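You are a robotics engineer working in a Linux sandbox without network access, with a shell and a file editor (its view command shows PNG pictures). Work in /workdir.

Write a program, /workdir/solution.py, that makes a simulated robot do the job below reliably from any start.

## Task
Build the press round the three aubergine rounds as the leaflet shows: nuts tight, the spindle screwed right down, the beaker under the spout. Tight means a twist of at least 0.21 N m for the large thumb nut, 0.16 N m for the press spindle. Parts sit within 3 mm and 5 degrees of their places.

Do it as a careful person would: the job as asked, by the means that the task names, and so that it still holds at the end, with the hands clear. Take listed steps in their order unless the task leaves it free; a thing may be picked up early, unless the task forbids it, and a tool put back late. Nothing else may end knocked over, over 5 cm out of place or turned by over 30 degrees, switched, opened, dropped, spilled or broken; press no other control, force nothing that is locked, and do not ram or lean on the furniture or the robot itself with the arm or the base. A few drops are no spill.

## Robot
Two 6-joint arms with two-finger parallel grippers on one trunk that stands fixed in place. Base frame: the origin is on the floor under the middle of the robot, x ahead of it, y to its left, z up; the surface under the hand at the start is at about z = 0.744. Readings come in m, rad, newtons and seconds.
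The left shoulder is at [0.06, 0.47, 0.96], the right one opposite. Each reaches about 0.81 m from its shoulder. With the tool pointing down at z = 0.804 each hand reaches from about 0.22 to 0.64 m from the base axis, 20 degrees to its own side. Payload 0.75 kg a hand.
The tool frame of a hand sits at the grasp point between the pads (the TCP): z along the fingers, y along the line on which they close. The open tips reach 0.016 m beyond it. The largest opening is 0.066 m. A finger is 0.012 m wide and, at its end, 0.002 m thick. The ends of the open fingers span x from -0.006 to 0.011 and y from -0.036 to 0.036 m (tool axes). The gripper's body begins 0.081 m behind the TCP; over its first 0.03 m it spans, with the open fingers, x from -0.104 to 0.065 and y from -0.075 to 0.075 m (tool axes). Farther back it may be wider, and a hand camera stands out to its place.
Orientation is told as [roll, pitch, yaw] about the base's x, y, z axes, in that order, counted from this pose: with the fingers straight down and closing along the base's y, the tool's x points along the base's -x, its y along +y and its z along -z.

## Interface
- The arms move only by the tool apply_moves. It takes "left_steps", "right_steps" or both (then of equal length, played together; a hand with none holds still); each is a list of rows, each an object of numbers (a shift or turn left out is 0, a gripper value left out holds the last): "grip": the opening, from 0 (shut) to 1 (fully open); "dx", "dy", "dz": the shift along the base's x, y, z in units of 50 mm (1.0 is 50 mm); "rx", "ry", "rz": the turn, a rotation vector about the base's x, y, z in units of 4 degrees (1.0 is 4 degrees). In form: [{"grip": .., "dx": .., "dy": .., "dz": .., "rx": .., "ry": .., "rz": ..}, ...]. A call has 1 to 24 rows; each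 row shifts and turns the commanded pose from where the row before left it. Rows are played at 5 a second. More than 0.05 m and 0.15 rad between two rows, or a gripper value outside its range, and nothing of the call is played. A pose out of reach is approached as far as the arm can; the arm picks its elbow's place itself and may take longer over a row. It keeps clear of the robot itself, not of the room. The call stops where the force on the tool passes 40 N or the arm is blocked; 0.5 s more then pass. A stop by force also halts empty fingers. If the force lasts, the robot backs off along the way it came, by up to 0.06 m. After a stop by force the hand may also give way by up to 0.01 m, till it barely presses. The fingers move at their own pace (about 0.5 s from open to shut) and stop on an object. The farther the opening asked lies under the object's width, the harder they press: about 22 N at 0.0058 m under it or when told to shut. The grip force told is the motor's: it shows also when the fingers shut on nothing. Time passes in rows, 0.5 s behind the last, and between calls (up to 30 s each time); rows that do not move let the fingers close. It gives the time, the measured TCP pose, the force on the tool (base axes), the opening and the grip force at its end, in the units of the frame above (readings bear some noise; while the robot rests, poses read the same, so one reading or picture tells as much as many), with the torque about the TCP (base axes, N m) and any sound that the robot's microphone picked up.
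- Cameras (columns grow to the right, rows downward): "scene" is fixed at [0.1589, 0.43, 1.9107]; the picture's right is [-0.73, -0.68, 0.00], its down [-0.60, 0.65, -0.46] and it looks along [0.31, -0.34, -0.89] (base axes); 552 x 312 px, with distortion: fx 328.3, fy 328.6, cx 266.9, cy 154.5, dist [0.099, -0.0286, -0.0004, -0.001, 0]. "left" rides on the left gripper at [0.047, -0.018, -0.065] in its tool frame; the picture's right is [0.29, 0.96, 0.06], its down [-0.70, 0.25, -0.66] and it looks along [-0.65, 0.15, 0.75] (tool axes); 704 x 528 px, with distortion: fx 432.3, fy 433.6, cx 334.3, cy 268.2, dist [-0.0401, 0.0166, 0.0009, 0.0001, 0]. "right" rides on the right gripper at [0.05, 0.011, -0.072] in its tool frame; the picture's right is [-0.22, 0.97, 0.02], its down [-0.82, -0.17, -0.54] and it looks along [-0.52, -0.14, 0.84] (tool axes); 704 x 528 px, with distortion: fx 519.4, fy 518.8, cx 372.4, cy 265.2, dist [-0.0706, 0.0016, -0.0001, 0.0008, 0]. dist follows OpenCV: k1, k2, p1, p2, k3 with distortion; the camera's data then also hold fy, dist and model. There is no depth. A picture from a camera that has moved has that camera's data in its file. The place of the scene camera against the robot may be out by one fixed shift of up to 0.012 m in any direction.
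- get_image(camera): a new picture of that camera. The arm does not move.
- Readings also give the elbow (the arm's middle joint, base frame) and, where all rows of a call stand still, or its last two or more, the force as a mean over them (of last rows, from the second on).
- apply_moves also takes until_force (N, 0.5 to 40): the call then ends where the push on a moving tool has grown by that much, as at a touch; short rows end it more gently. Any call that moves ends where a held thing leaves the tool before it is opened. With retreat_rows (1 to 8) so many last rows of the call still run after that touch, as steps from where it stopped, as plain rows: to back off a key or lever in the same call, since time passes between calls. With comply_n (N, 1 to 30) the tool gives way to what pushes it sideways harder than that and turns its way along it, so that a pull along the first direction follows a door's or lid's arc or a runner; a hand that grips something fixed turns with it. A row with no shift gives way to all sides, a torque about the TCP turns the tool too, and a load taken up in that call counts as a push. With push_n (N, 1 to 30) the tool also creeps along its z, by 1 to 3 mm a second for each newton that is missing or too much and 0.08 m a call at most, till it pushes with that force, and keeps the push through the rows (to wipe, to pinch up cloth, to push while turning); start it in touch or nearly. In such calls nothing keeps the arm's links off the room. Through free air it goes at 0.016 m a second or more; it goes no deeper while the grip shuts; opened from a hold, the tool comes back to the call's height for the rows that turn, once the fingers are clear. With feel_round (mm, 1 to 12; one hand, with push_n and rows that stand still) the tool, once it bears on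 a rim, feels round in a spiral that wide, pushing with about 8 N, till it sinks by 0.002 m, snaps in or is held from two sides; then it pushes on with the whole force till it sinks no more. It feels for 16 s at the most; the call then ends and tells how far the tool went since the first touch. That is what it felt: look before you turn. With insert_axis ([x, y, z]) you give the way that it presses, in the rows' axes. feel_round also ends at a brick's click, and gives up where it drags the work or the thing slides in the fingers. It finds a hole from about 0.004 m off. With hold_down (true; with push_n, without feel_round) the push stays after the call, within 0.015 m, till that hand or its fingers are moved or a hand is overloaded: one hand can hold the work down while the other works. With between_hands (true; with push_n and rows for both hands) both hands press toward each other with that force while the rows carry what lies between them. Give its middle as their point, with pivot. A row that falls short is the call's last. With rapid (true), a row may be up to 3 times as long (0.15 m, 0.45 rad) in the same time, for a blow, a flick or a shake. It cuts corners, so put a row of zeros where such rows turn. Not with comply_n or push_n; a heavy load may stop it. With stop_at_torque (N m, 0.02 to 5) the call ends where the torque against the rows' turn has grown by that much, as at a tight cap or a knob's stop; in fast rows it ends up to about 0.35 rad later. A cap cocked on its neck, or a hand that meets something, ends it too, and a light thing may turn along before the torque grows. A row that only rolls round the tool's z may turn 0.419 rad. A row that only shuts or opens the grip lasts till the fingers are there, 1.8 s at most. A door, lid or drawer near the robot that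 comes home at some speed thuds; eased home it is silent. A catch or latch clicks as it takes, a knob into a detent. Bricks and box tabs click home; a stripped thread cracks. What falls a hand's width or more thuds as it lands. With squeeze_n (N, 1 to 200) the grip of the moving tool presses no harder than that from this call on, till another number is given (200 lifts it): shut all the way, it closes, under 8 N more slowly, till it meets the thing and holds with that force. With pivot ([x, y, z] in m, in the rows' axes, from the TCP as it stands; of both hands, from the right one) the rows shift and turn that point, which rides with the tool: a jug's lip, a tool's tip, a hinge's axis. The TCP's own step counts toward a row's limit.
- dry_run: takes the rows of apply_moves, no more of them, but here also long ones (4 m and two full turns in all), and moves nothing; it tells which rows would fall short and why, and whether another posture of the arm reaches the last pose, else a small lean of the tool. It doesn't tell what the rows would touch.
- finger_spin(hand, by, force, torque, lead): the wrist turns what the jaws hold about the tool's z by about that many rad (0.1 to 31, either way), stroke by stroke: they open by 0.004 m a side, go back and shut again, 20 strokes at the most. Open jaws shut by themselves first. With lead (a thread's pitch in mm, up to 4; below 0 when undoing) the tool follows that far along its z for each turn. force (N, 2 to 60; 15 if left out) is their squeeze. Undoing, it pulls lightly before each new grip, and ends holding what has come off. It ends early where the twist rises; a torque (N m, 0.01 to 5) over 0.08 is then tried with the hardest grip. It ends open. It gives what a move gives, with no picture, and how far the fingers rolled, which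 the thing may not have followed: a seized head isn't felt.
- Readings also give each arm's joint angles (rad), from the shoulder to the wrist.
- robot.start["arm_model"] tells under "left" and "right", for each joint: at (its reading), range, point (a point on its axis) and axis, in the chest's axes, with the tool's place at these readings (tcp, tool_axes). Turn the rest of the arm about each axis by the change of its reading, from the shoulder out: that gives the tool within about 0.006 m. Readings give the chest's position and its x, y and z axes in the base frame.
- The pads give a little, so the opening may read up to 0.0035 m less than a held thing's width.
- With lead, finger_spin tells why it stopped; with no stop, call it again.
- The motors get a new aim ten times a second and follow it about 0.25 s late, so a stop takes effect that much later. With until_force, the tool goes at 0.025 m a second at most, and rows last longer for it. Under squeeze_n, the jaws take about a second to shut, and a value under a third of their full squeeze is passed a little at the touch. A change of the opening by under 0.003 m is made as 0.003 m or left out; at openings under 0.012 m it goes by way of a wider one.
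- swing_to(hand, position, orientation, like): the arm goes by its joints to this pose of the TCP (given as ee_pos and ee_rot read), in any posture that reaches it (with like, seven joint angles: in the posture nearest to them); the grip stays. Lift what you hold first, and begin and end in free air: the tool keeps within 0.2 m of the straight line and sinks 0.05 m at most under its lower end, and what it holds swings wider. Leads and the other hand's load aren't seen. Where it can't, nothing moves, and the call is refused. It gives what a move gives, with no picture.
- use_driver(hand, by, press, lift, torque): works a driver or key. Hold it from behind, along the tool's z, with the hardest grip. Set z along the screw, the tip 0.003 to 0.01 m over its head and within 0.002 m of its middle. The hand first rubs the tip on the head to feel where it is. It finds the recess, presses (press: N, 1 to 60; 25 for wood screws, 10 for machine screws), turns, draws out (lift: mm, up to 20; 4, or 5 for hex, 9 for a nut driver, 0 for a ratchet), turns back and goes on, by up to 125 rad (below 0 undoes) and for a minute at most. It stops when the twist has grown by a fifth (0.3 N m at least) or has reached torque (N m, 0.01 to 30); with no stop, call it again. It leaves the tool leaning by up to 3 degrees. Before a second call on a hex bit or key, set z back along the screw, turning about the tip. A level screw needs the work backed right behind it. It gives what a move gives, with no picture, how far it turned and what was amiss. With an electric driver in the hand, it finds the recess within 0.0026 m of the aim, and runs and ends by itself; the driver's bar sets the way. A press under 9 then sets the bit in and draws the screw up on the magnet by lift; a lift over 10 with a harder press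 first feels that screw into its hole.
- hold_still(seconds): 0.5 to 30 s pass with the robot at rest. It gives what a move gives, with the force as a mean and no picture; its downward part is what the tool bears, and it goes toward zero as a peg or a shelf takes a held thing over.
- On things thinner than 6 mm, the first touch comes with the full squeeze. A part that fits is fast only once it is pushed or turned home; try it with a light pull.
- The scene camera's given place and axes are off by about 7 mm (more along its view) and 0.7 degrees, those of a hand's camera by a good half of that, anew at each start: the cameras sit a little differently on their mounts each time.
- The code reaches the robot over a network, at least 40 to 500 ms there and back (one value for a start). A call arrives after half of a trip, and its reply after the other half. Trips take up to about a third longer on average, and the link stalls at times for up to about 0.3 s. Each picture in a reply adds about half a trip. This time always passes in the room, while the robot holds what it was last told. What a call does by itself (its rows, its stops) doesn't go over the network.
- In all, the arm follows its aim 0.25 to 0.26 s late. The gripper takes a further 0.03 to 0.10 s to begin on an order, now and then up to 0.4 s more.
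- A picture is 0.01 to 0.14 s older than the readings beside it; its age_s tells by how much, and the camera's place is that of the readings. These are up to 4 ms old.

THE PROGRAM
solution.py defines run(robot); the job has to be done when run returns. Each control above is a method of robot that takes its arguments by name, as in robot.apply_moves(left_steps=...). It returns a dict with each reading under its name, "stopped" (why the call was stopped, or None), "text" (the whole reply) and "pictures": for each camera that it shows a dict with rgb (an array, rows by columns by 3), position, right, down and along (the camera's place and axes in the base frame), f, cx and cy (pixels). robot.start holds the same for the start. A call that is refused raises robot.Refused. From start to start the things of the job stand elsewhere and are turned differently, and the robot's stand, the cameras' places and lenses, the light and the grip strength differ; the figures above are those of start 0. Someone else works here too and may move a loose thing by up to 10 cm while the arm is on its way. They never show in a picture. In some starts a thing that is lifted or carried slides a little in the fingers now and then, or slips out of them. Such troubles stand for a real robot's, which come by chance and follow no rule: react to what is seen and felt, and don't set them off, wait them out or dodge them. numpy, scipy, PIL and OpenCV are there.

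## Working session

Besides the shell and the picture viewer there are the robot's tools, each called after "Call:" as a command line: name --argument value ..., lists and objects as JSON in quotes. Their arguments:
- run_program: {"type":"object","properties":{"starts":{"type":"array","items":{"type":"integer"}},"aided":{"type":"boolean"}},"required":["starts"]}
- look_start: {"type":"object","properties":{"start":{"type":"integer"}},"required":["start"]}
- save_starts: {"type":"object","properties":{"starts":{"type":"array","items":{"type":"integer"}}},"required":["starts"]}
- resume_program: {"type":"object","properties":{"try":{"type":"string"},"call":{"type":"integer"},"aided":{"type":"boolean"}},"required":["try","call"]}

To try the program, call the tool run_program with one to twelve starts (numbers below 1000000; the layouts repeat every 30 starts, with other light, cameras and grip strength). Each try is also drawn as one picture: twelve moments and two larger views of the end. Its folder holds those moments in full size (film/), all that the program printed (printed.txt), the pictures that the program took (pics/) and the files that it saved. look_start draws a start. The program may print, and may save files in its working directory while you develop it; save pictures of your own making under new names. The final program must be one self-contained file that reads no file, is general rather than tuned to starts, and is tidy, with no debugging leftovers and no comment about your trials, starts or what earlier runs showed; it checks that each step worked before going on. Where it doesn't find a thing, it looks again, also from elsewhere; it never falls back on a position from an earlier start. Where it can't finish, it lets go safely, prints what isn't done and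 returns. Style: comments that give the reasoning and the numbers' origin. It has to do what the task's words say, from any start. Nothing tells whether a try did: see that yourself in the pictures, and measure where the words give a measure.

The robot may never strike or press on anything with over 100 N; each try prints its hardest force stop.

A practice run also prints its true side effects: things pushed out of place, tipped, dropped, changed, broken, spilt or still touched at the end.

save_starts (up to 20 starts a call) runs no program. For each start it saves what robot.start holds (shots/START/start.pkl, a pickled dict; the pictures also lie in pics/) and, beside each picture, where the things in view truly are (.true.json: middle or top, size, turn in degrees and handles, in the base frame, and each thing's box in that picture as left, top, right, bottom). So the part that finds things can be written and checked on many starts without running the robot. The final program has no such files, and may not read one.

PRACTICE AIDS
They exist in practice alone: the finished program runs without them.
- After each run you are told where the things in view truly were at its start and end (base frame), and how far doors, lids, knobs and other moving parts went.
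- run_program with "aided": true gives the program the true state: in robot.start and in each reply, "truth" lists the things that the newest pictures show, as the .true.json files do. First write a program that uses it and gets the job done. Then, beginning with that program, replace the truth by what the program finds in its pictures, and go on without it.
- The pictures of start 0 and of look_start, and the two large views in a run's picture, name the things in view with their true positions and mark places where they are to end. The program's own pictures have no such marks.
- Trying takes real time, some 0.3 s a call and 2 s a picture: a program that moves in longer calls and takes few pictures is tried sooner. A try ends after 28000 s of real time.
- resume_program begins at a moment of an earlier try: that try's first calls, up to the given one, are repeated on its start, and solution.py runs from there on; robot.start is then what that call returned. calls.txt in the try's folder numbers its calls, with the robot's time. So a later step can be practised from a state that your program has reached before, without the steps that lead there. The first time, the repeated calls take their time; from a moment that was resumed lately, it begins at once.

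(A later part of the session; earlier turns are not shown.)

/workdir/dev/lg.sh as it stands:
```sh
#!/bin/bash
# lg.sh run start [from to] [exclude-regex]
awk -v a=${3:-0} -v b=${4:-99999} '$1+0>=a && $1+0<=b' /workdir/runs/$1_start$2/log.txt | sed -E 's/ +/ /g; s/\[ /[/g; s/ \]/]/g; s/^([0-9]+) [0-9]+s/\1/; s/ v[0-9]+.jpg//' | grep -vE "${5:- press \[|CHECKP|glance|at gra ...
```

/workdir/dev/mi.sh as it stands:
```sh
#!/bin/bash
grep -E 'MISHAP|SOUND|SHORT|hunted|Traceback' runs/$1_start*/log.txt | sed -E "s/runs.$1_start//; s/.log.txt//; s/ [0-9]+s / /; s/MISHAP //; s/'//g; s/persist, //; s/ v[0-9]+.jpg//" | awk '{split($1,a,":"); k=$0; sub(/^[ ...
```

Call:
run_program --starts '[206,163,164,165,166,167,168,169]' --aided true

```text
start 206: the program ran to its end; ended at 3492 s after 1308 calls; force stops 0; side effects: none; picture: runs/046_start206/film.png
truly, at the start (base frame, m): aubergine round middle [0.447, -0.127, 0.765], turned 124.0 degrees; aubergine round middle [0.459, -0.206, 0.765], turned -93.0 degrees; aubergine round middle [0.455, -0.289, 0.765], turned -93.0 degrees; post sleeve middle [0.582, -0.346, 0.78], turned -63.0 degrees; post sleeve middle [0.49, -0.364, 0.78], turned -56.0 degrees; press hoop middle [0.697, -0.326, 0.763], turned 170.0 degrees; press stave middle [0.481, 0.207, 0.803], turned 87.0 degrees; press stave middle [0.484, 0.262, 0.803], turned 87.0 degrees; press stave middle [0.488, 0.318, 0.803], turned 87.0 degrees; press stave middle [0.491, 0.374, 0.803], turned -93.0 degrees; press stave middle [0.544, 0.203, 0.803], turned 87.0 degrees; press stave middle [0.547, 0.259, 0.803], turned 87.0 degrees; press stave middle [0.551, 0.315, 0.803], turned 87.0 degrees; press stave middle [0.554, 0.37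, 0.803], turned 87.0 degrees; pressing plate middle [0.542, -0.189, 0.775], turned 175.0 degrees; press crossbar middle [0.62, 0.467, 0.76], turned 14.0 degrees
truly, at the end (base frame, m): post sleeve middle [0.554, -0.042, 0.839], turned -64.0 degrees; post sleeve middle [0.563, 0.115, 0.839], turned 65.0 degrees; press hoop middle [0.558, 0.037, 0.869], turned 87.0 degrees; press stave middle [0.516, 0.038, 0.857], turned 87.0 degrees; press stave middle [0.529, 0.068, 0.857], turned -138.0 degrees; press stave middle [0.561, 0.079, 0.857], turned -3.0 degrees; press stave middle [0.601, 0.034, 0.857], turned 87.0 degrees; press stave middle [0.527, 0.008, 0.857], turned 133.0 degrees; press stave middle [0.556, -0.007, 0.857], turned 177.0 degrees; pressing plate middle [0.557, 0.036, 0.894], turned 83.0 degrees; press crossbar middle [0.558, 0.036, 0.94], turned -93.0 degrees; drip beaker middle [0.474, 0.04, 0.78], turned 165.0 degrees; large thumb nut middle [0.562, 0.115, 0.955], turned -131.0 degrees; large thumb nut middle [0.554, -0.043, 0.955], turned 121.0 degrees; press spindle middle [0.558, 0.036, 0.948], turned 136.0 degrees
Mending: the hoop sits badly in the fingers.

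start 163: the program ran to its end; ended at 3566 s after 1390 calls; force stops 1, the hardest at 40 N; side effects: none; picture: runs/046_start163/film.png
truly, at the start (base frame, m): aubergine round middle [0.437, -0.201, 0.753], turned 158.0 degrees; aubergine round middle [0.465, -0.297, 0.753], turned -87.0 degrees; aubergine round middle [0.469, -0.385, 0.753], turned -87.0 degrees; post sleeve middle [0.654, -0.42, 0.768], turned -47.0 degrees; post sleeve middle [0.542, -0.38, 0.768], turned -48.0 degrees; press hoop middle [0.693, -0.288, 0.751], turned -93.0 degrees; press stave middle [0.44, 0.138, 0.793], turned -89.0 degrees; press stave middle [0.436, 0.197, 0.793], turned 93.0 degrees; press stave middle [0.459, 0.247, 0.793], turned 79.0 degrees; press stave middle [0.43, 0.314, 0.793], turned -87.0 degrees; press stave middle [0.506, 0.142, 0.793], turned 93.0 degrees; press stave middle [0.503, 0.2, 0.793], turned 93.0 degrees; press stave middle [0.5, 0.259, 0.793], turned 93.0 degrees; press stave middle [0.473, 0.323, 0.793], turned 95.0 degrees; pressing plate middle [0.544, -0.298, 0.764], turned 15.0 degrees; press crossbar middle [0.566, 0.418, 0.75], turned -100.0 degrees
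truly, at the end (base frame, m): aubergine round middle [0.534, -0.033, 0.843], turned 163.0 degrees; aubergine round middle [0.534, -0.032, 0.86], turned -67.0 degrees; aubergine round middle [0.533, -0.033, 0.825], turned -51.0 degrees; post sleeve middle [0.541, -0.116, 0.831], turned -5.0 degrees; post sleeve middle [0.527, 0.049, 0.831], turned -126.0 degrees; press hoop middle [0.534, -0.034, 0.862], turned -85.0 degrees; press stave middle [0.563, 0.001, 0.85], turned 139.0 degrees; press stave middle [0.504, -0.068, 0.85], turned -40.0 degrees; press stave middle [0.498, -0.005, 0.85], turned 50.0 degrees; press stave middle [0.578, -0.029, 0.85], turned 96.0 degrees; press stave middle [0.537, -0.079, 0.85], turned 5.0 degrees; press stave middle [0.488, -0.037, 0.85], turned 95.0 degrees; press stave middle [0.529, 0.011, 0.85], turned -176.0 degrees; pressing plate middle [0.534, -0.033, 0.889], turned 33.0 degrees; press crossbar middle [0.533, -0.033, 0.938], turned 95.0 degrees; drip beaker middle [0.444, -0.043, 0.768], turned -175.0 degrees
Mending: the pressing plate is not where it was.

start 164: the program ran to its end; ended at 3093 s after 1350 calls; force stops 0; side effects: none; picture: runs/046_start164/film.png
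truly, at the start (base frame, m): aubergine round middle [0.451, -0.043, 0.765], turned -130.0 degrees; aubergine round middle [0.474, -0.143, 0.765], turned -89.0 degrees; aubergine round middle [0.476, -0.23, 0.765], turned -89.0 degrees; post sleeve middle [0.533, -0.222, 0.78], turned 143.0 degrees; post sleeve middle [0.594, -0.279, 0.78], turned 172.0 degrees; press hoop middle [0.692, -0.151, 0.763], turned -57.0 degrees; press stave middle [0.436, 0.287, 0.804], turned 105.0 degrees; press stave middle [0.464, 0.344, 0.804], turned 91.0 degrees; press stave middle [0.463, 0.402, 0.804], turned 91.0 degrees; press stave middle [0.462, 0.46, 0.804], turned -89.0 degrees; press stave middle [0.53, 0.288, 0.804], turned -90.0 degrees; press stave middle [0.508, 0.335, 0.804], turned 92.0 degrees; press stave middle [0.528, 0.403, 0.804], turned 91.0 degrees; press stave middle [0.549, 0.457, 0.804], turned 99.0 degrees; pressing plate middle [0.573, -0.122, 0.775], turned -10.0 degrees; press crossbar middle [0.624, 0.318, 0.764], turned -70.0 degrees
truly, at the end (base frame, m): aubergine round middle [0.555, 0.115, 0.836], turned -117.0 degrees; aubergine round middle [0.555, 0.115, 0.853], turned -45.0 degrees; aubergine round middle [0.556, 0.115, 0.871], turned -15.0 degrees; post sleeve middle [0.555, 0.032, 0.842], turned -81.0 degrees; post sleeve middle [0.556, 0.195, 0.842], turned 130.0 degrees; press hoop middle [0.555, 0.113, 0.873], turned -91.0 degrees; press stave middle [0.587, 0.145, 0.86], turned -45.0 degrees; press stave middle [0.524, 0.083, 0.86], turned 135.0 degrees; press stave middle [0.511, 0.114, 0.86], turned 89.0 degrees; press stave middle [0.555, 0.069, 0.86], turned -1.0 degrees; press stave middle [0.524, 0.145, 0.86], turned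 -136.0 degrees; press stave middle [0.587, 0.082, 0.86], turned 45.0 degrees; press stave middle [0.556, 0.158, 0.86], turned 179.0 degrees; pressing plate middle [0.555, 0.114, 0.899], turned 35.0 degrees; press crossbar middle [0.555, 0.114, 0.947], turned -90.0 degrees; drip beaker middle [0.469, 0.115, 0.78], turned -1.0 degrees

start 165: the program ran to its end; ended at 2779 s after 1206 calls; force stops 0; side effects: none; picture: runs/046_start165/film.png
truly, at the start (base frame, m): aubergine round middle [0.435, -0.077, 0.754], turned -118.0 degrees; aubergine round middle [0.442, -0.191, 0.754], turned -92.0 degrees; aubergine round middle [0.439, -0.277, 0.754], turned -92.0 degrees; post sleeve middle [0.598, -0.359, 0.769], turned -30.0 degrees; post sleeve middle [0.492, -0.32, 0.769], turned 151.0 degrees; press hoop middle [0.646, -0.195, 0.752], turned -119.0 degrees; press stave middle [0.454, 0.234, 0.793], turned 88.0 degrees; press stave middle [0.456, 0.291, 0.793], turned 90.0 degrees; press stave middle [0.458, 0.348, 0.793], turned 88.0 degrees; press stave middle [0.46, 0.406, 0.793], turned -92.0 degrees; press stave middle [0.519, 0.232, 0.793], turned -94.0 degrees; press stave middle [0.521, 0.289, 0.793], turned 91.0 degrees; press stave middle [0.502, 0.345, 0.793], turned 82.0 degrees; press stave middle [0.495, 0.402, 0.793], turned 82.0 degrees; pressing plate middle [0.525, -0.185, 0.765], turned -67.0 degrees; press crossbar middle [0.599, 0.324, 0.753], turned -116.0 degrees
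truly, at the end (base frame, m): post sleeve middle [0.54, 0.143, 0.831], turned 74.0 degrees; press hoop middle [0.534, 0.061, 0.861], turned -93.0 degrees; press stave middle [0.491, 0.065, 0.849], turned 87.0 degrees; press stave middle [0.578, 0.06, 0.849], turned 87.0 degrees; press stave middle [0.501, 0.033, 0.849], turned 132.0 degrees; press stave middle [0.536, 0.106, 0.849], turned -3.0 degrees; press stave middle [0.505, 0.095, 0.849], turned 42.0 degrees; press stave middle [0.532, 0.019, 0.849], turned 177.0 degrees; pressing plate middle [0.534, 0.063, 0.887], turned -145.0 degrees; press crossbar middle [0.534, 0.062, 0.935], turned 87.0 degrees; drip beaker middle [0.449, 0.068, 0.769], turned 2.0 degrees; large thumb nut middle [0.53, -0.019, 0.949], turned 15.0 degrees; large thumb nut middle [0.539, 0.143, 0.949], turned 102.0 degrees; press spindle middle [0.534, 0.062, 0.943], turned 155.0 degrees

start 166: the program ran to its end; ended at 3535 s after 1454 calls; force stops 1, the hardest at 40 N; side effects: none; picture: runs/046_start166/film.png
truly, at the start (base frame, m): aubergine round middle [0.443, -0.081, 0.756], turned 154.0 degrees; aubergine round middle [0.467, -0.157, 0.756], turned -90.0 degrees; aubergine round middle [0.467, -0.247, 0.756], turned -90.0 degrees; post sleeve middle [0.65, -0.316, 0.772], turned -25.0 degrees; post sleeve middle [0.574, -0.328, 0.772], turned -56.0 degrees; press hoop middle [0.742, -0.214, 0.754], turned -93.0 degrees; press stave middle [0.462, 0.288, 0.797], turned 90.0 degrees; press stave middle [0.438, 0.337, 0.797], turned 101.0 degrees; press stave middle [0.461, 0.408, 0.797], turned 90.0 degrees; press stave middle [0.461, 0.468, 0.797], turned -90.0 degrees; press stave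 middle [0.53, 0.288, 0.797], turned 90.0 degrees; press stave middle [0.53, 0.348, 0.797], turned 90.0 degrees; press stave middle [0.529, 0.408, 0.797], turned 90.0 degrees; press stave middle [0.529, 0.468, 0.797], turned 90.0 degrees; pressing plate middle [0.558, -0.175, 0.767], turned -11.0 degrees; press crossbar middle [0.625, 0.373, 0.755], turned 86.0 degrees
truly, at the end (base frame, m): aubergine round middle [0.555, 0.111, 0.83], turned -163.0 degrees; aubergine round middle [0.557, 0.111, 0.848], turned -32.0 degrees; aubergine round middle [0.562, 0.111, 0.866], turned -13.0 degrees; post sleeve middle [0.559, 0.195, 0.836], turned -15.0 degrees; press hoop middle [0.554, 0.11, 0.868], turned 87.0 degrees; press stave middle [0.509, 0.113, 0.855], turned 87.0 degrees; press stave middle [0.601, 0.108, 0.855], turned 88.0 degrees; press stave middle [0.524, 0.145, 0.855], turned 43.0 degrees; press stave middle [0.552, 0.064, 0.855], turned -3.0 degrees; press stave middle [0.521, 0.079, 0.855], turned 132.0 degrees; press stave middle [0.557, 0.156, 0.855], turned 177.0 degrees; pressing plate middle [0.555, 0.112, 0.895], turned -72.0 degrees; press crossbar middle [0.554, 0.11, 0.945], turned 87.0 degrees; drip beaker middle [0.464, 0.114, 0.772], turned 78.0 degrees; large thumb nut middle [0.559, 0.195, 0.961], turned -108.0 degrees; large thumb nut middle [0.551, 0.025, 0.962], turned -87.0 degrees
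Mending: the hoop sits badly in the fingers.
Mending: the hoop is not where it was.

start 167: the program ran to its end; ended at 4211 s after 1493 calls; force stops 0; side effects: ap base was pushed out of place; picture: runs/046_start167/film.png
truly, at the start (base frame, m): aubergine round middle [0.437, -0.124, 0.763], turned -58.0 degrees; aubergine round middle [0.454, -0.211, 0.763], turned -91.0 degrees; aubergine round middle [0.453, -0.295, 0.763], turned -91.0 degrees; post sleeve middle [0.616, -0.371, 0.778], turned 141.0 degrees; post sleeve middle [0.559, -0.333, 0.778], turned 118.0 degrees; press hoop middle [0.669, -0.239, 0.761], turned 68.0 degrees; press stave middle [0.46, 0.204, 0.801], turned 89.0 degrees; press stave middle [0.486, 0.248, 0.801], turned 83.0 degrees; press stave middle [0.462, 0.316, 0.801], turned 89.0 degrees; press stave middle [0.463, 0.372, 0.801], turned -91.0 degrees; press stave middle [0.523, 0.203, 0.801], turned 89.0 degrees; press stave middle [0.524, 0.259, 0.801], turned 89.0 degrees; press stave middle [0.504, 0.319, 0.801], turned 86.0 degrees; press stave middle [0.527, 0.37, 0.801], turned -95.0 degrees; pressing plate middle [0.547, -0.223, 0.773], turned 145.0 degrees; press crossbar middle [0.62, 0.42, 0.762], turned 154.0 degrees
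truly, at the end (base frame, m): aubergine round middle [0.454, 0.059, 0.865], turned -10.0 degrees; post sleeve middle [0.43, 0.133, 0.837], turned 98.0 degrees; post sleeve middle [0.479, -0.017, 0.837], turned 99.0 degrees; press hoop middle [0.455, 0.059, 0.93], turned 109.0 degrees; press stave middle [0.458, 0.204, 0.801], turned 89.0 degrees; press stave middle [0.484, 0.248, 0.801], turned 83.0 degrees; press stave middle [0.46, 0.316, 0.801], turned 89.0 degrees; press stave middle [0.461, 0.372, 0.801], turned -91.0 degrees; press stave middle [0.522, 0.203, 0.801], turned 89.0 degrees; press stave middle [0.523, 0.259, 0.801], turned 89.0 degrees; press stave middle [0.503, 0.319, 0.801], turned 86.0 degrees; press stave middle [0.525, 0.371, 0.801], turned -95.0 degrees; pressing plate middle [0.546, -0.223, 0.773], turned 145.0 degrees; press crossbar middle [0.618, 0.42, 0.762], turned 154.0 degrees; drip beaker middle [0.535, -0.135, 0.772], turned -94.0 degrees; large thumb nut middle [0.721, 0.232, 0.761], turned -81.0 degrees
Mending: the hoop is not where it was.
Mending: a hoop is not to be found.
Mending: a hoop is not to be found.
Mending: a hoop is not to be found.
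Mending: a hoop is not to be found.
Stopped: a hoop is not to be found. Not done: fit hoop, fit stave, fit stave, fit stave, fit stave, fit stave, fit stave, fit stave, fit stave, fit pressing plate, fit crossbar, fit thumb nut, tighten thumb nut, fit thumb nut, tighten thumb nut, fit spindle, tighten spindle, slide the press back, fit beaker

start 168: the program ran to its end; ended at 3476 s after 1581 calls; force stops 0; side effects: none; picture: runs/046_start168/film.png
truly, at the start (base frame, m): aubergine round middle [0.449, -0.027, 0.766], turned -4.0 degrees; aubergine round middle [0.457, -0.125, 0.766], turned -91.0 degrees; aubergine round middle [0.455, -0.21, 0.766], turned -91.0 degrees; post sleeve middle [0.636, -0.283, 0.781], turned -140.0 degrees; post sleeve middle [0.575, -0.306, 0.77], turned -123.0 degrees; press hoop middle [0.649, -0.136, 0.764], turned 87.0 degrees; press stave middle [0.439, 0.306, 0.805], turned 101.0 degrees; press stave middle [0.466, 0.349, 0.805], turned 89.0 degrees; press stave middle [0.443, 0.403, 0.805], turned 81.0 degrees; press stave middle [0.469, 0.462, 0.805], turned -91.0 degrees; press stave middle [0.502, 0.29, 0.805], turned 85.0 degrees; press stave middle [0.509, 0.355, 0.805], turned 79.0 degrees; press stave middle [0.532, 0.404, 0.805], turned 89.0 degrees; press stave middle [0.533, 0.46, 0.805], turned 85.0 degrees; pressing plate middle [0.538, -0.115, 0.777], turned -81.0 degrees; press crossbar middle [0.612, 0.402, 0.765], turned 107.0 degrees
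truly, at the end (base frame, m): post sleeve middle [0.548, 0.204, 0.841], turned 98.0 degrees; press hoop middle [0.543, 0.124, 0.871], turned -92.0 degrees; press stave middle [0.512, 0.095, 0.859], turned -46.0 degrees; press stave middle [0.546, 0.168, 0.859], turned -2.0 degrees; press stave middle [0.514, 0.157, 0.859], turned 43.0 degrees; press stave middle [0.501, 0.127, 0.859], turned -92.0 degrees; pressing plate middle [0.544, 0.125, 0.896], turned -143.0 degrees; press crossbar middle [0.543, 0.126, 0.944], turned 88.0 degrees; drip beaker middle [0.459, 0.128, 0.781], turned 14.0 degrees; large thumb nut middle [0.547, 0.205, 0.958], turned -39.0 degrees; large thumb nut middle [0.541, 0.045, 0.958], turned 5.0 degrees; press spindle middle [0.543, 0.126, 0.952], turned 171.0 degrees
Mending: the sleeve is not where it was.
Mending: the spindle is not where it was.
Mending: the left arm was stopped.
Mending: the left arm was stopped.
Mending: the beaker does not sit in its place.
Mending: the beaker is not seen in the fingers.
Mending: the beaker is not where it was.
Mending: the beaker sits badly in the fingers.

start 169: the program ran to its end; ended at 3115 s after 1340 calls; force stops 0; side effects: none; picture: runs/046_start169/film.png
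truly, at the start (base frame, m): aubergine round middle [0.477, -0.12, 0.753], turned 76.0 degrees; aubergine round middle [0.488, -0.189, 0.753], turned -86.0 degrees; aubergine round middle [0.494, -0.273, 0.753], turned -86.0 degrees; post sleeve middle [0.558, -0.341, 0.768], turned -19.0 degrees; post sleeve middle [0.607, -0.357, 0.757], turned -129.0 degrees; press hoop middle [0.741, -0.275, 0.751], turned -18.0 degrees; press stave middle [0.457, 0.221, 0.791], turned 94.0 degrees; press stave middle [0.426, 0.274, 0.791], turned 95.0 degrees; press stave middle [0.449, 0.332, 0.791], turned 94.0 degrees; press stave middle [0.445, 0.387, 0.791], turned -86.0 degrees; press stave middle [0.52, 0.226, 0.791], turned 94.0 degrees; press stave middle [0.489, 0.282, 0.791], turned 95.0 degrees; press stave middle [0.512, 0.336, 0.791], turned -85.0 degrees; press stave middle [0.508, 0.392, 0.791], turned 92.0 degrees; pressing plate middle [0.559, -0.164, 0.763], turned -167.0 degrees; press crossbar middle [0.627, 0.49, 0.748], turned -2.0 degrees
truly, at the end (base frame, m): post sleeve middle [0.549, 0.142, 0.827], turned -62.0 degrees; post sleeve middle [0.557, -0.016, 0.827], turned -155.0 degrees; press hoop middle [0.553, 0.064, 0.857], turned -87.0 degrees; press stave middle [0.521, 0.091, 0.845], turned -132.0 degrees; press stave middle [0.595, 0.065, 0.845], turned 93.0 degrees; press stave middle [0.51, 0.061, 0.845], turned 93.0 degrees; press stave middle [0.555, 0.02, 0.845], turned 3.0 degrees; press stave middle [0.524, 0.032, 0.845], turned 138.0 degrees; press stave middle [0.551, 0.105, 0.845], turned 2.0 degrees; pressing plate middle [0.554, 0.063, 0.881], turned -119.0 degrees; press crossbar middle [0.553, 0.062, 0.928], turned -88.0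 degrees; drip beaker middle [0.47, 0.06, 0.768], turned -162.0 degrees; large thumb nut middle [0.557, -0.016, 0.942], turned 167.0 degrees; large thumb nut middle [0.549, 0.141, 0.942], turned 94.0 degrees; press spindle middle [0.553, 0.062, 0.936], turned 61.0 degrees
Mending: the hoop has slipped out of the fingers.
Mending: the thumb nut is not seen in the fingers.
```

```bash
cd /workdir; bash dev/mi.sh 046 | grep -v '^167 hunted'; grep STOP runs/046*/log.txt | cut -c1-170; n=$(grep -m1 'NEXT fit hoop' runs/046_start167/log.txt | cut -d' ' -f1); W=140 bash dev/lg.sh 046 167 $n $((n+62)) | head -24; echo; n=$(grep -m1 'NEXT fit sleeve' runs/046_start166/log.txt | cut -d' ' -f1); m=$(grep -m1 'NEXT fit stave' runs/046_start166/log.txt | cut -d' ' -f1);  W=140 bash dev/lg.sh 046 166 $n $m | grep -v sleeve
```

```text
163 the pressing plate is not where it was [fit, fetch, locate]  @ 774
163 hunted 0.545 -0.292 0 @ 790
166 the hoop sits badly in the fingers [fit, insert]  @ 419
166 SHORT [right hand out of reach, approached as far as the arm canrow 7 (row 7: the arm is stretched; short by 0.009 m and 0.0 rad)]  @ 422
166 the hoop is not where it was [fit, fetch, locate]  @ 432
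166 hunted 0.429 0.083 0 @ 449
167 the hoop is not where it was [fit, examine]  @ 368
167 a hoop is not to be found [recover, hunt]  @ 608
167 a hoop is not to be found [fit, fetch, hunt]  @ 828 1049 1270 1491
168 the sleeve is not where it was [fit, fetch, locate]  @ 223
168 hunted 0.573 -0.302 0 @ 240
168 the spindle is not where it was [fit, fetch, locate]  @ 1143
168 hunted 0.661 0.493 0 @ 1161
168 the left arm was stopped [fit, fetch, pick, go]  @ 1172 1187
168 the beaker does not sit in its place [fit]  @ 1446
168 the beaker is not seen in the fingers [fit, insert, measure]  @ 1465
168 the beaker is not where it was [fit, fetch, locate]  @ 1493
168 hunted 0.300 0.272 0 @ 1509
168 the beaker sits badly in the fingers [fit, insert]  @ 1521
169 the hoop has slipped out of the fingers [fit, fetch, pick, follow, play, send]  @ 329
169 hunted 0.729 -0.283 0 @ 349
169 the thumb nut is not seen in the fingers [fit, insert, measure]  @ 974
206 the hoop sits badly in the fingers [fit, insert]  @ 329
runs/046_start163/log.txt:1337 4689s STOP stopped in row 1 (left hand): the force on the tool passed its limit at 40 N (the readings are from after the stop); the command
runs/046_start166/log.txt:421 1207s STOP stopped in row 5 (right hand): the force on the tool passed its limit at 40 N (the readings are from after the stop); the command
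runs/046_start168/log.txt:1172 3449s STOP stopped in row 3 (left hand): the held thing left the tool; the commanded pose is now the measured one 
runs/046_start168/log.txt:1187 3502s STOP stopped in row 3 (left hand): the held thing left the tool; the commanded pose is now the measured one 
runs/046_start169/log.txt:329 945s STOP stopped in row 5 (right hand): the held thing left the tool; the commanded pose is now the measured one 
318 followed sleeve 0.511 [-0.36 -0.29 -0.47 -4.75 0.88 0.01]
318 checked 0.609 0.277 [-0.43 -0.16 -0.47] 
318 NEXT fit hoop 
325 followed hoop 0.559 [-1.25 0.39 -0.45 -0.11 -3.55 2.83]
327 plan hoop right 6.217 3.729 [-0.35 -0.35 -0.87] [0.46 0.19 -0.86] False 
331 gripped 4.100 3.729 [-1.17 -0.32 -1.27 -1.78 2.39 1.33] 
332 turn 0.749 
339 followed hoop 0.512 [-0.35 -0.6 0.33 18.38 19.84 -35.47]
346 followed hoop 0.496 [-0.25 0.15 0.33 0.05 1.65 -1.19]
347 peck [0. 0.] [0.12 0.01 -10.01] [0.1 2.1 3.6] 
348 placed [4.68 5.66 36.31 54.54 -46.52 9.76] 
356 followed hoop 0.270 [0. 0. 0. 0. 0. 0.]
356 checked 0.000 0.000 [0. -0. 0.] 
368 followed hoop 0.270 [0. 0. 0. 0. 0. 0.]
368 checked 0.000 0.000 [0. 0. 0.] 
368 MISHAP the hoop is not where it was ['persist', 'fit', 'examine'] 
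379 hoop [0.16 0.12 0.12 0.11 0.1 0.09] 
379 hoop [0.17 0.16 0.16 0.16 0.16 0.16 0.15 0.15 0.15 0.14 0.14 0.13 0.13 0.12 0.12] 
379 hoop [0.18 0.17 0.16 0.16 0.15 0.14] 
379 hoop [0.2 0.19 0.19 0.19 0.18 0.18 0.18 0.17 0.17 0.17 0.17 0.16 0.16 0.15 0.13] 
379 hunted 0.454 0.060 1

287 followed aubergine round 0.731 [0.05 0.02 -0.03 -0. -0. -0.]
287 followed aubergine round 0.433 [-0.34 -0.23 -0.14 0. -0.01 -0.]
287 followed aubergine round 0.655 [-0.1 0.89 0.07 2.12 0.02 -0.]
287 checked 0.198 0.323 [0.18 0.12 0.1] 
287 checked 0.652 0.118 [0.64 0.09 -0.03] 
287 checked 0.876 0.121 [0.2 0.87 0.07] 
299 gripped 24.800 25.977 [0.45 -0.21 1.32 2.06 -0.96 -0.66] 
327 gripped 24.800 25.977 [0.88 0.03 -1.27 0.52 -2.51 4.24] 
328 turn 1.666 
345 peck [0. 0.] [-0.47 0.29 -4.22] [2.6 -1.3 2.8] 
346 placed [0.26 0.11 -0.01 0.22 -0.87 2.81] 
354 checked 0.844 0.295 [-0.04 -0.23 -0.81] 
367 gripped 25.200 25.977 [1.23 0.16 1.29 4.89 -3.64 -0.41] 
368 turn 1.693 
387 peck [0. 0.] [-0.08 -0.56 -4.95] [3.8 3.1 4.8] 
388 placed [0.6 0.23 1.87 1.07 -0.04 -5.8] 
395 checked 0.910 0.361 [0.67 -0.43 -0.56] 
395 NEXT fit hoop 
403 followed hoop 0.614 [-0.52 -0.14 0.27 3.38 4.07 0.26]
406 plan hoop right 13.249 3.996 [-0.35 -0.61 -0.71] [0.38 0.6 -0.71] False 
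410 gripped 4.400 3.996 [-1.12 -1.39 -1.07 -0.17 3.28 -4.14] 
410 nearer [(inf, 0), (np.int64(19), 19), (np.int64(12), 12), (np.int64(10), 10), (np.int64(9), 9), (np.int64(8), 8), (np.int64(9), 9), (np.
412 turn 2.871 
419 followed hoop 0.587 [-0.88 -3.2 0.87 11.95 10.07 -76.86]
419 turn 102.535 
419 MISHAP the hoop sits badly in the fingers ['persist', 'fit', 'insert'] 
421 STOP stopped in row 5 (right hand): the force on the tool passed its limit at 40 N (the readings are from after the stop); the commanded
422 SHORT ['right hand out of reach, approached as far as the arm canrow 7 (row 7: the arm is stretched; short by 0.009 m and 0.0 rad)'] 
432 followed hoop 0.270 [0. 0. 0. 0. 0. 0.]
432 MISHAP the hoop is not where it was ['persist', 'fit', 'fetch', 'locate'] 
445 hoop [0.93 0.23 0.2 0.19 0.19 0.17] 
445 confirming hoop 1.029 [0.37 0.04 0.76] 
449 followed hoop 0.569 [-0.61 0.26 0.48 1.68 -4.93 1.49]
449 hunted 0.429 0.083 0
453 followed hoop 0.556 [0.46 0.13 0.43 0.81 -1.47 1.86]
455 plan hoop left 2.646 3.996 [-0.18 0.18 -0.97] [-0.04 0.08 -1.] False 
458 gripped 4.000 3.996 [-1.4 0.27 -0.95 0.77 2.15 0.56] 
459 turn 0.058 
468 followed hoop 0.451 [-0.12 0.01 0.09 -12.11 5.14 -2.]
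477 followed hoop 0.461 [-0.03 0.02 -0.33 -6.75 0.97 -9.99]
478 peck [0. 0.] [0.15 -1.14 -1.89] [1.7 -2.1 9.2] 
479 peck [0. 0.] [1.45 -0.06 -2.18] [1.8 -3.5 5.6] 
480 peck [0. 0.] [-0.48 -0.51 -5.09] [0.5 -0.5 2.7] 
481 placed [0.08 -0.44 -1.63 -1.14 2.77 0.47] 
489 followed hoop 0.601 [0.2 -0.63 0.08 0.91 -0.58 1.92]
489 checked 0.672 0.126 [-0.02 -0.66 0.08] 
489 NEXT fit stave 
```

```bash
cd /workdir; cat src/90_job.py
```

```text
# ---------------------------------------------------------------- the job

# Where the press may be built: mm ahead and to the left of its place, and degrees turned. Its middle stays
# 45 mm behind the board's edge, and its foot clear of the racks.
WORK_PLACES = ((-90, 0, 0), (-92, 15, 10), (-95, 20, 19))
# Pictures that show too little make a fit's arithmetic fail; new ones mend that like any mishap.
SETBACKS = Mishap, ValueError, IndexError


class Builder(Handler):
    """Works through the steps, checks each, and mends what goes wrong."""

    def __init__(self, rig):
        super().__init__(rig)
        self.astray = []
        self.steps = [("find the base", self.survey), ("find the parts", self.take_stock),
                      ("build the press", self.plan_steps)]

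    def plan_steps(self):
        """The press stands at the edge of reach, so it is drawn nearer, built, and slid back to where it stood."""
        nearer, orders = self.work_place()
        self.steps.append(("draw the press nearer", self.slide_press, nearer))
        self.steps.append(("check the board", self.check_board, self.board.T))
        for kind in self.kinds:
            for count, place in enumerate(orders[kind], 1):
                stack = [other for other in orders[kind][:count] if norm((other - place)[:2, 3]) < MM]
                self.steps.append((f"fit {kind.name}", self.fit, kind, stack))
                if kind.pitch:
                    self.steps.append((f"tighten {kind.name}", self.tighten, kind, place))
        self.steps.insert(-1, ("slide the press back", self.slide_press, self.press.T))

    def work_place(self):
        """Where the hands can best reach into the press, and the order of each kind's places there."""
        options = []
        for x, y, yaw in WORK_PLACES:
            press = self.board.T @ shift(*np.multiply((x, y), self.board.shape.mm)) @ turn(UP, yaw * DEG)
            bodies, orders, total = [self.board, Body(self.press.shape, press)], {}, 0.15 * yaw
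            for kind in self.kinds:
                orders[kind], costs = easiest_order(self.rig.arms, kind, press, bodies)
                bodies += [Body(kind.shape, press @ place) for place in kind.places]
                total += sum(costs)
            options.append((total, press, orders))
        note("work places", [option[0] for option in options])
        return min(options, key=lambda option: option[0])[1:]

    def check_board(self, before):
        """If the board has slid along with the press, what lies on it has to be found anew."""
        note("board moved", gap(self.board.T, before) * 1000)
        if norm(gap(self.board.T, before)[:2] / (2.5, 4)) > MM:
            self.take_stock()
        else:
            self.board.T = before

    def part_at(self, place):
        return next((part for part in self.parts if part.place is place), None)

    def examine(self, first, parts, play=0.0):
        """Look how a stack of parts sits in the press. Returns them from the lowest one that is amiss on.

        If anything seems amiss, the other arm gives a second opinion, on the press's own place too.
        """
        *lower, top = parts
        # The seams in a stack are faint, but the top one's height vouches for that of the others.
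        spreads = [doubt((1, 1, 0.05), 0.01)] * len(lower) + [doubt((1, 1, 2.5), 0.8, lever=top.T[:3, 3] - top.middle)]
        for arm in (first, first.other):
            self.park(arm.other)
            if arm is not first:
                self.find_press(arm, (2, 8, 40))
            pictures = self.inspect(arm, top.sample(), [0.17 + top.kind.radius] * 2, 40 * DEG, top)
            self.register(pictures)
            unseen = [part for part, spread in zip(parts, spreads) if not self.follow_part(pictures, part, spread)]
            amiss = list(itertools.dropwhile(lambda part: self.sits(part, play), parts))
            if top not in unseen and not amiss:
                return []
        if unseen:
            raise Lost(unseen[-1])
        return amiss

    def sits(self, part, play=0.0):
        """Whether a part is in its place, or at most so much above it."""
        kind, goal = part.kind, self.press.T @ part.place
        above = np.clip((part.middle - put(goal, kind.middle))[2], 0, play)
        off, askew = kind.misfit(part.T, shift(z=above) @ goal)
        note("checked", off * 1000, askew / DEG, put(inv(goal), part.T[:3, 3]) * 1000)
        # Where no fit vouches for the task's 3 mm, twice the pictures' error of 0.4 mm is kept in hand.
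        return off < (3 if kind.drop else 2.2) * MM + play / 10 and askew < 4.5 * DEG

    def put_aside(self, arm):
        """Set the held part on the table: in a way that it will stay in if possible, else just as it hangs."""
        part = arm.held
        self.park(arm.other)
        for rests in (part.kind.steady, [shift(z=2 * MM) @ part.kind.lying(DOWN @ arm.hold[:3, :3])]):
            spots = self.spots(part, self.heights(part), rests)
            costs = [self.best_turn(arm, spot, 0.025)[0] for spot in spots]
            if min(costs, default=99) < HOPELESS:
                return self.set_down(arm, spots[np.argmin(costs)])
        raise Mishap(f"there is no room to put the {part.kind.name} down")

    def lifting(self, part):
        """The best way to take a part, wherever it is to go."""
        return first_leg(self.rig.arms, part, None, 0, self.heights(part), ())

    def clear_away(self, part):
        leg = self.lifting(part)
        self.locate(leg.arm, part, leg.pose)
        leg = self.lifting(part)
        self.pick(part, leg)
        if leg.arm.held:
            self.put_aside(leg.arm)

    def fetch(self, kind, place):
        """Get a part of this kind into a hand that can fit it."""
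        loose = [part for part in self.parts if part.kind is kind and part.place is None]
        if not loose:
            self.hunt(kind, put(self.board.T, [0.12, 0.35 if kind.side == "left" else -0.3, 0]))
            loose = self.parts[-1:]
        # One that lies amiss in the press is in the way of any other, and whatever lies on it is in its way.
        strays = [part for part in loose if norm((part.middle - self.press.T[:3, 3])[:2]) < 0.1]
        strays.sort(key=lambda part: part.middle[2])
        while len(strays) > 1:
            self.clear_away(strays.pop())
        legs = {part: self.plan(part, place) for part in strays or loose}
        part = min(legs, key=lambda part: legs[part].cost)
        leg = legs[part]
        # A loose neighbour is put aside if that is less trouble than reaching past it.
        for other in self.around(part.middle, 0.1)[2:]:
            if leg.cost > 2 * REGRIP and other is not part and other.place is None:
                freed = self.plan(part, place, other)
                note("freed of", other.kind.name, leg.cost, freed.cost, self.lifting(other).cost)
                if freed.cost + REGRIP + self.lifting(other).cost / 2 < leg.cost:
                    self.clear_away(other)
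                    leg = freed
        for _ in range(5):
            self.locate(leg.arm, part, leg.pose)
            leg = self.plan(part, place)
            self.pick(part, leg)
            if leg.arm.held and leg.spot is None:
                return leg.arm
            if leg.arm.held:
                self.set_down(leg.arm, leg.spot)
            leg = self.plan(part, place)
        raise Mishap(f"the {kind.name} does not come into a good grip")

    def fit(self, kind, stack):
        """Have a part sit in each place of a stack. A screwed one only has to stand on its thread."""
        arm = self.rig.left
        for place in stack:
            if not self.part_at(place):
                try:
                    arm = self.fetch(kind, place)
                    part = self.insert(arm, place)
                except Slipped as slip:
                    # If that was right over its place, it may well have slid home.
                    part = slip.part
                    if part.kind is not kind or norm(part.middle[:2] - (self.press.T @ place)[:2, 3]) > 8 * MM:
                        raise
                    print(f"Checking: {slip} over its place.")
                # Threads take hold some five turns from home.
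                part.place, part.T = place, self.press.T @ place @ shift(z=5.5 * kind.pitch)
        amiss = self.examine(arm.other, [self.part_at(place) for place in stack], kind.drop if kind.pitch else 0)
        for part in amiss:
            part.place = None
        if amiss:
            raise Mishap(f"the {kind.name} does not sit in its place")

    def tighten(self, kind, place):
        if not self.part_at(place):
            self.fit(kind, [place])
        part = self.part_at(place)
        tight = self.screw(part)
        if self.examine(self.nearer_arm(part.middle).other, [part]) or not tight:
            raise Mishap(f"the {kind.name} is not tight")

    def recover(self):
        """Get the hands empty and clear, and find what has gone astray."""
        for arm, way in itertools.product(self.rig.arms, (self.put_aside, self.put_aside, self.let_go)):
            try:
                if arm.held:
                    way(arm)
            except SETBACKS as mishap:
                self.mind(mishap)
        for arm in self.rig.arms:
            self.park(arm)
        while self.astray:
            part = self.astray.pop()
            if self.missing(part.kind):
                self.hunt(part.kind, part.middle)

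    def mind(self, mishap):
        """If a part was lost, forget its place and remember to look for it."""
        if isinstance(mishap, Lost) and mishap.part in self.parts:
            self.parts.remove(mishap.part)
            self.astray.append(mishap.part)

    def persist(self, step, *arguments):
        """Do a step; after a setback, clear up and begin it again."""
        trouble = None
        for _ in range(6):
            try:
                if trouble:
                    print(f"Mending: {trouble}.")
                    self.recover()
                return step(*arguments)
            except SETBACKS as mishap:
                note("MISHAP", mishap, [l.split()[-1] for l in traceback.format_exc().split("\n") if l.startswith("  File")])
                self.mind(mishap)
                trouble = mishap
        raise trouble

    def build(self):
        try:
            while self.steps:
                self.persist(*self.steps[0][1:])
                del self.steps[0]
                checkpoint(self)
        except SETBACKS as mishap:
            print(f"Stopped: {mishap}. Not done:", ", ".join(step[0] for step in self.steps))
        try:
            self.persist(self.recover)
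        except SETBACKS as mishap:
            print(f"The hands could not be cleared: {mishap}")


def run(robot):
    Builder(Rig(robot)).build()
```

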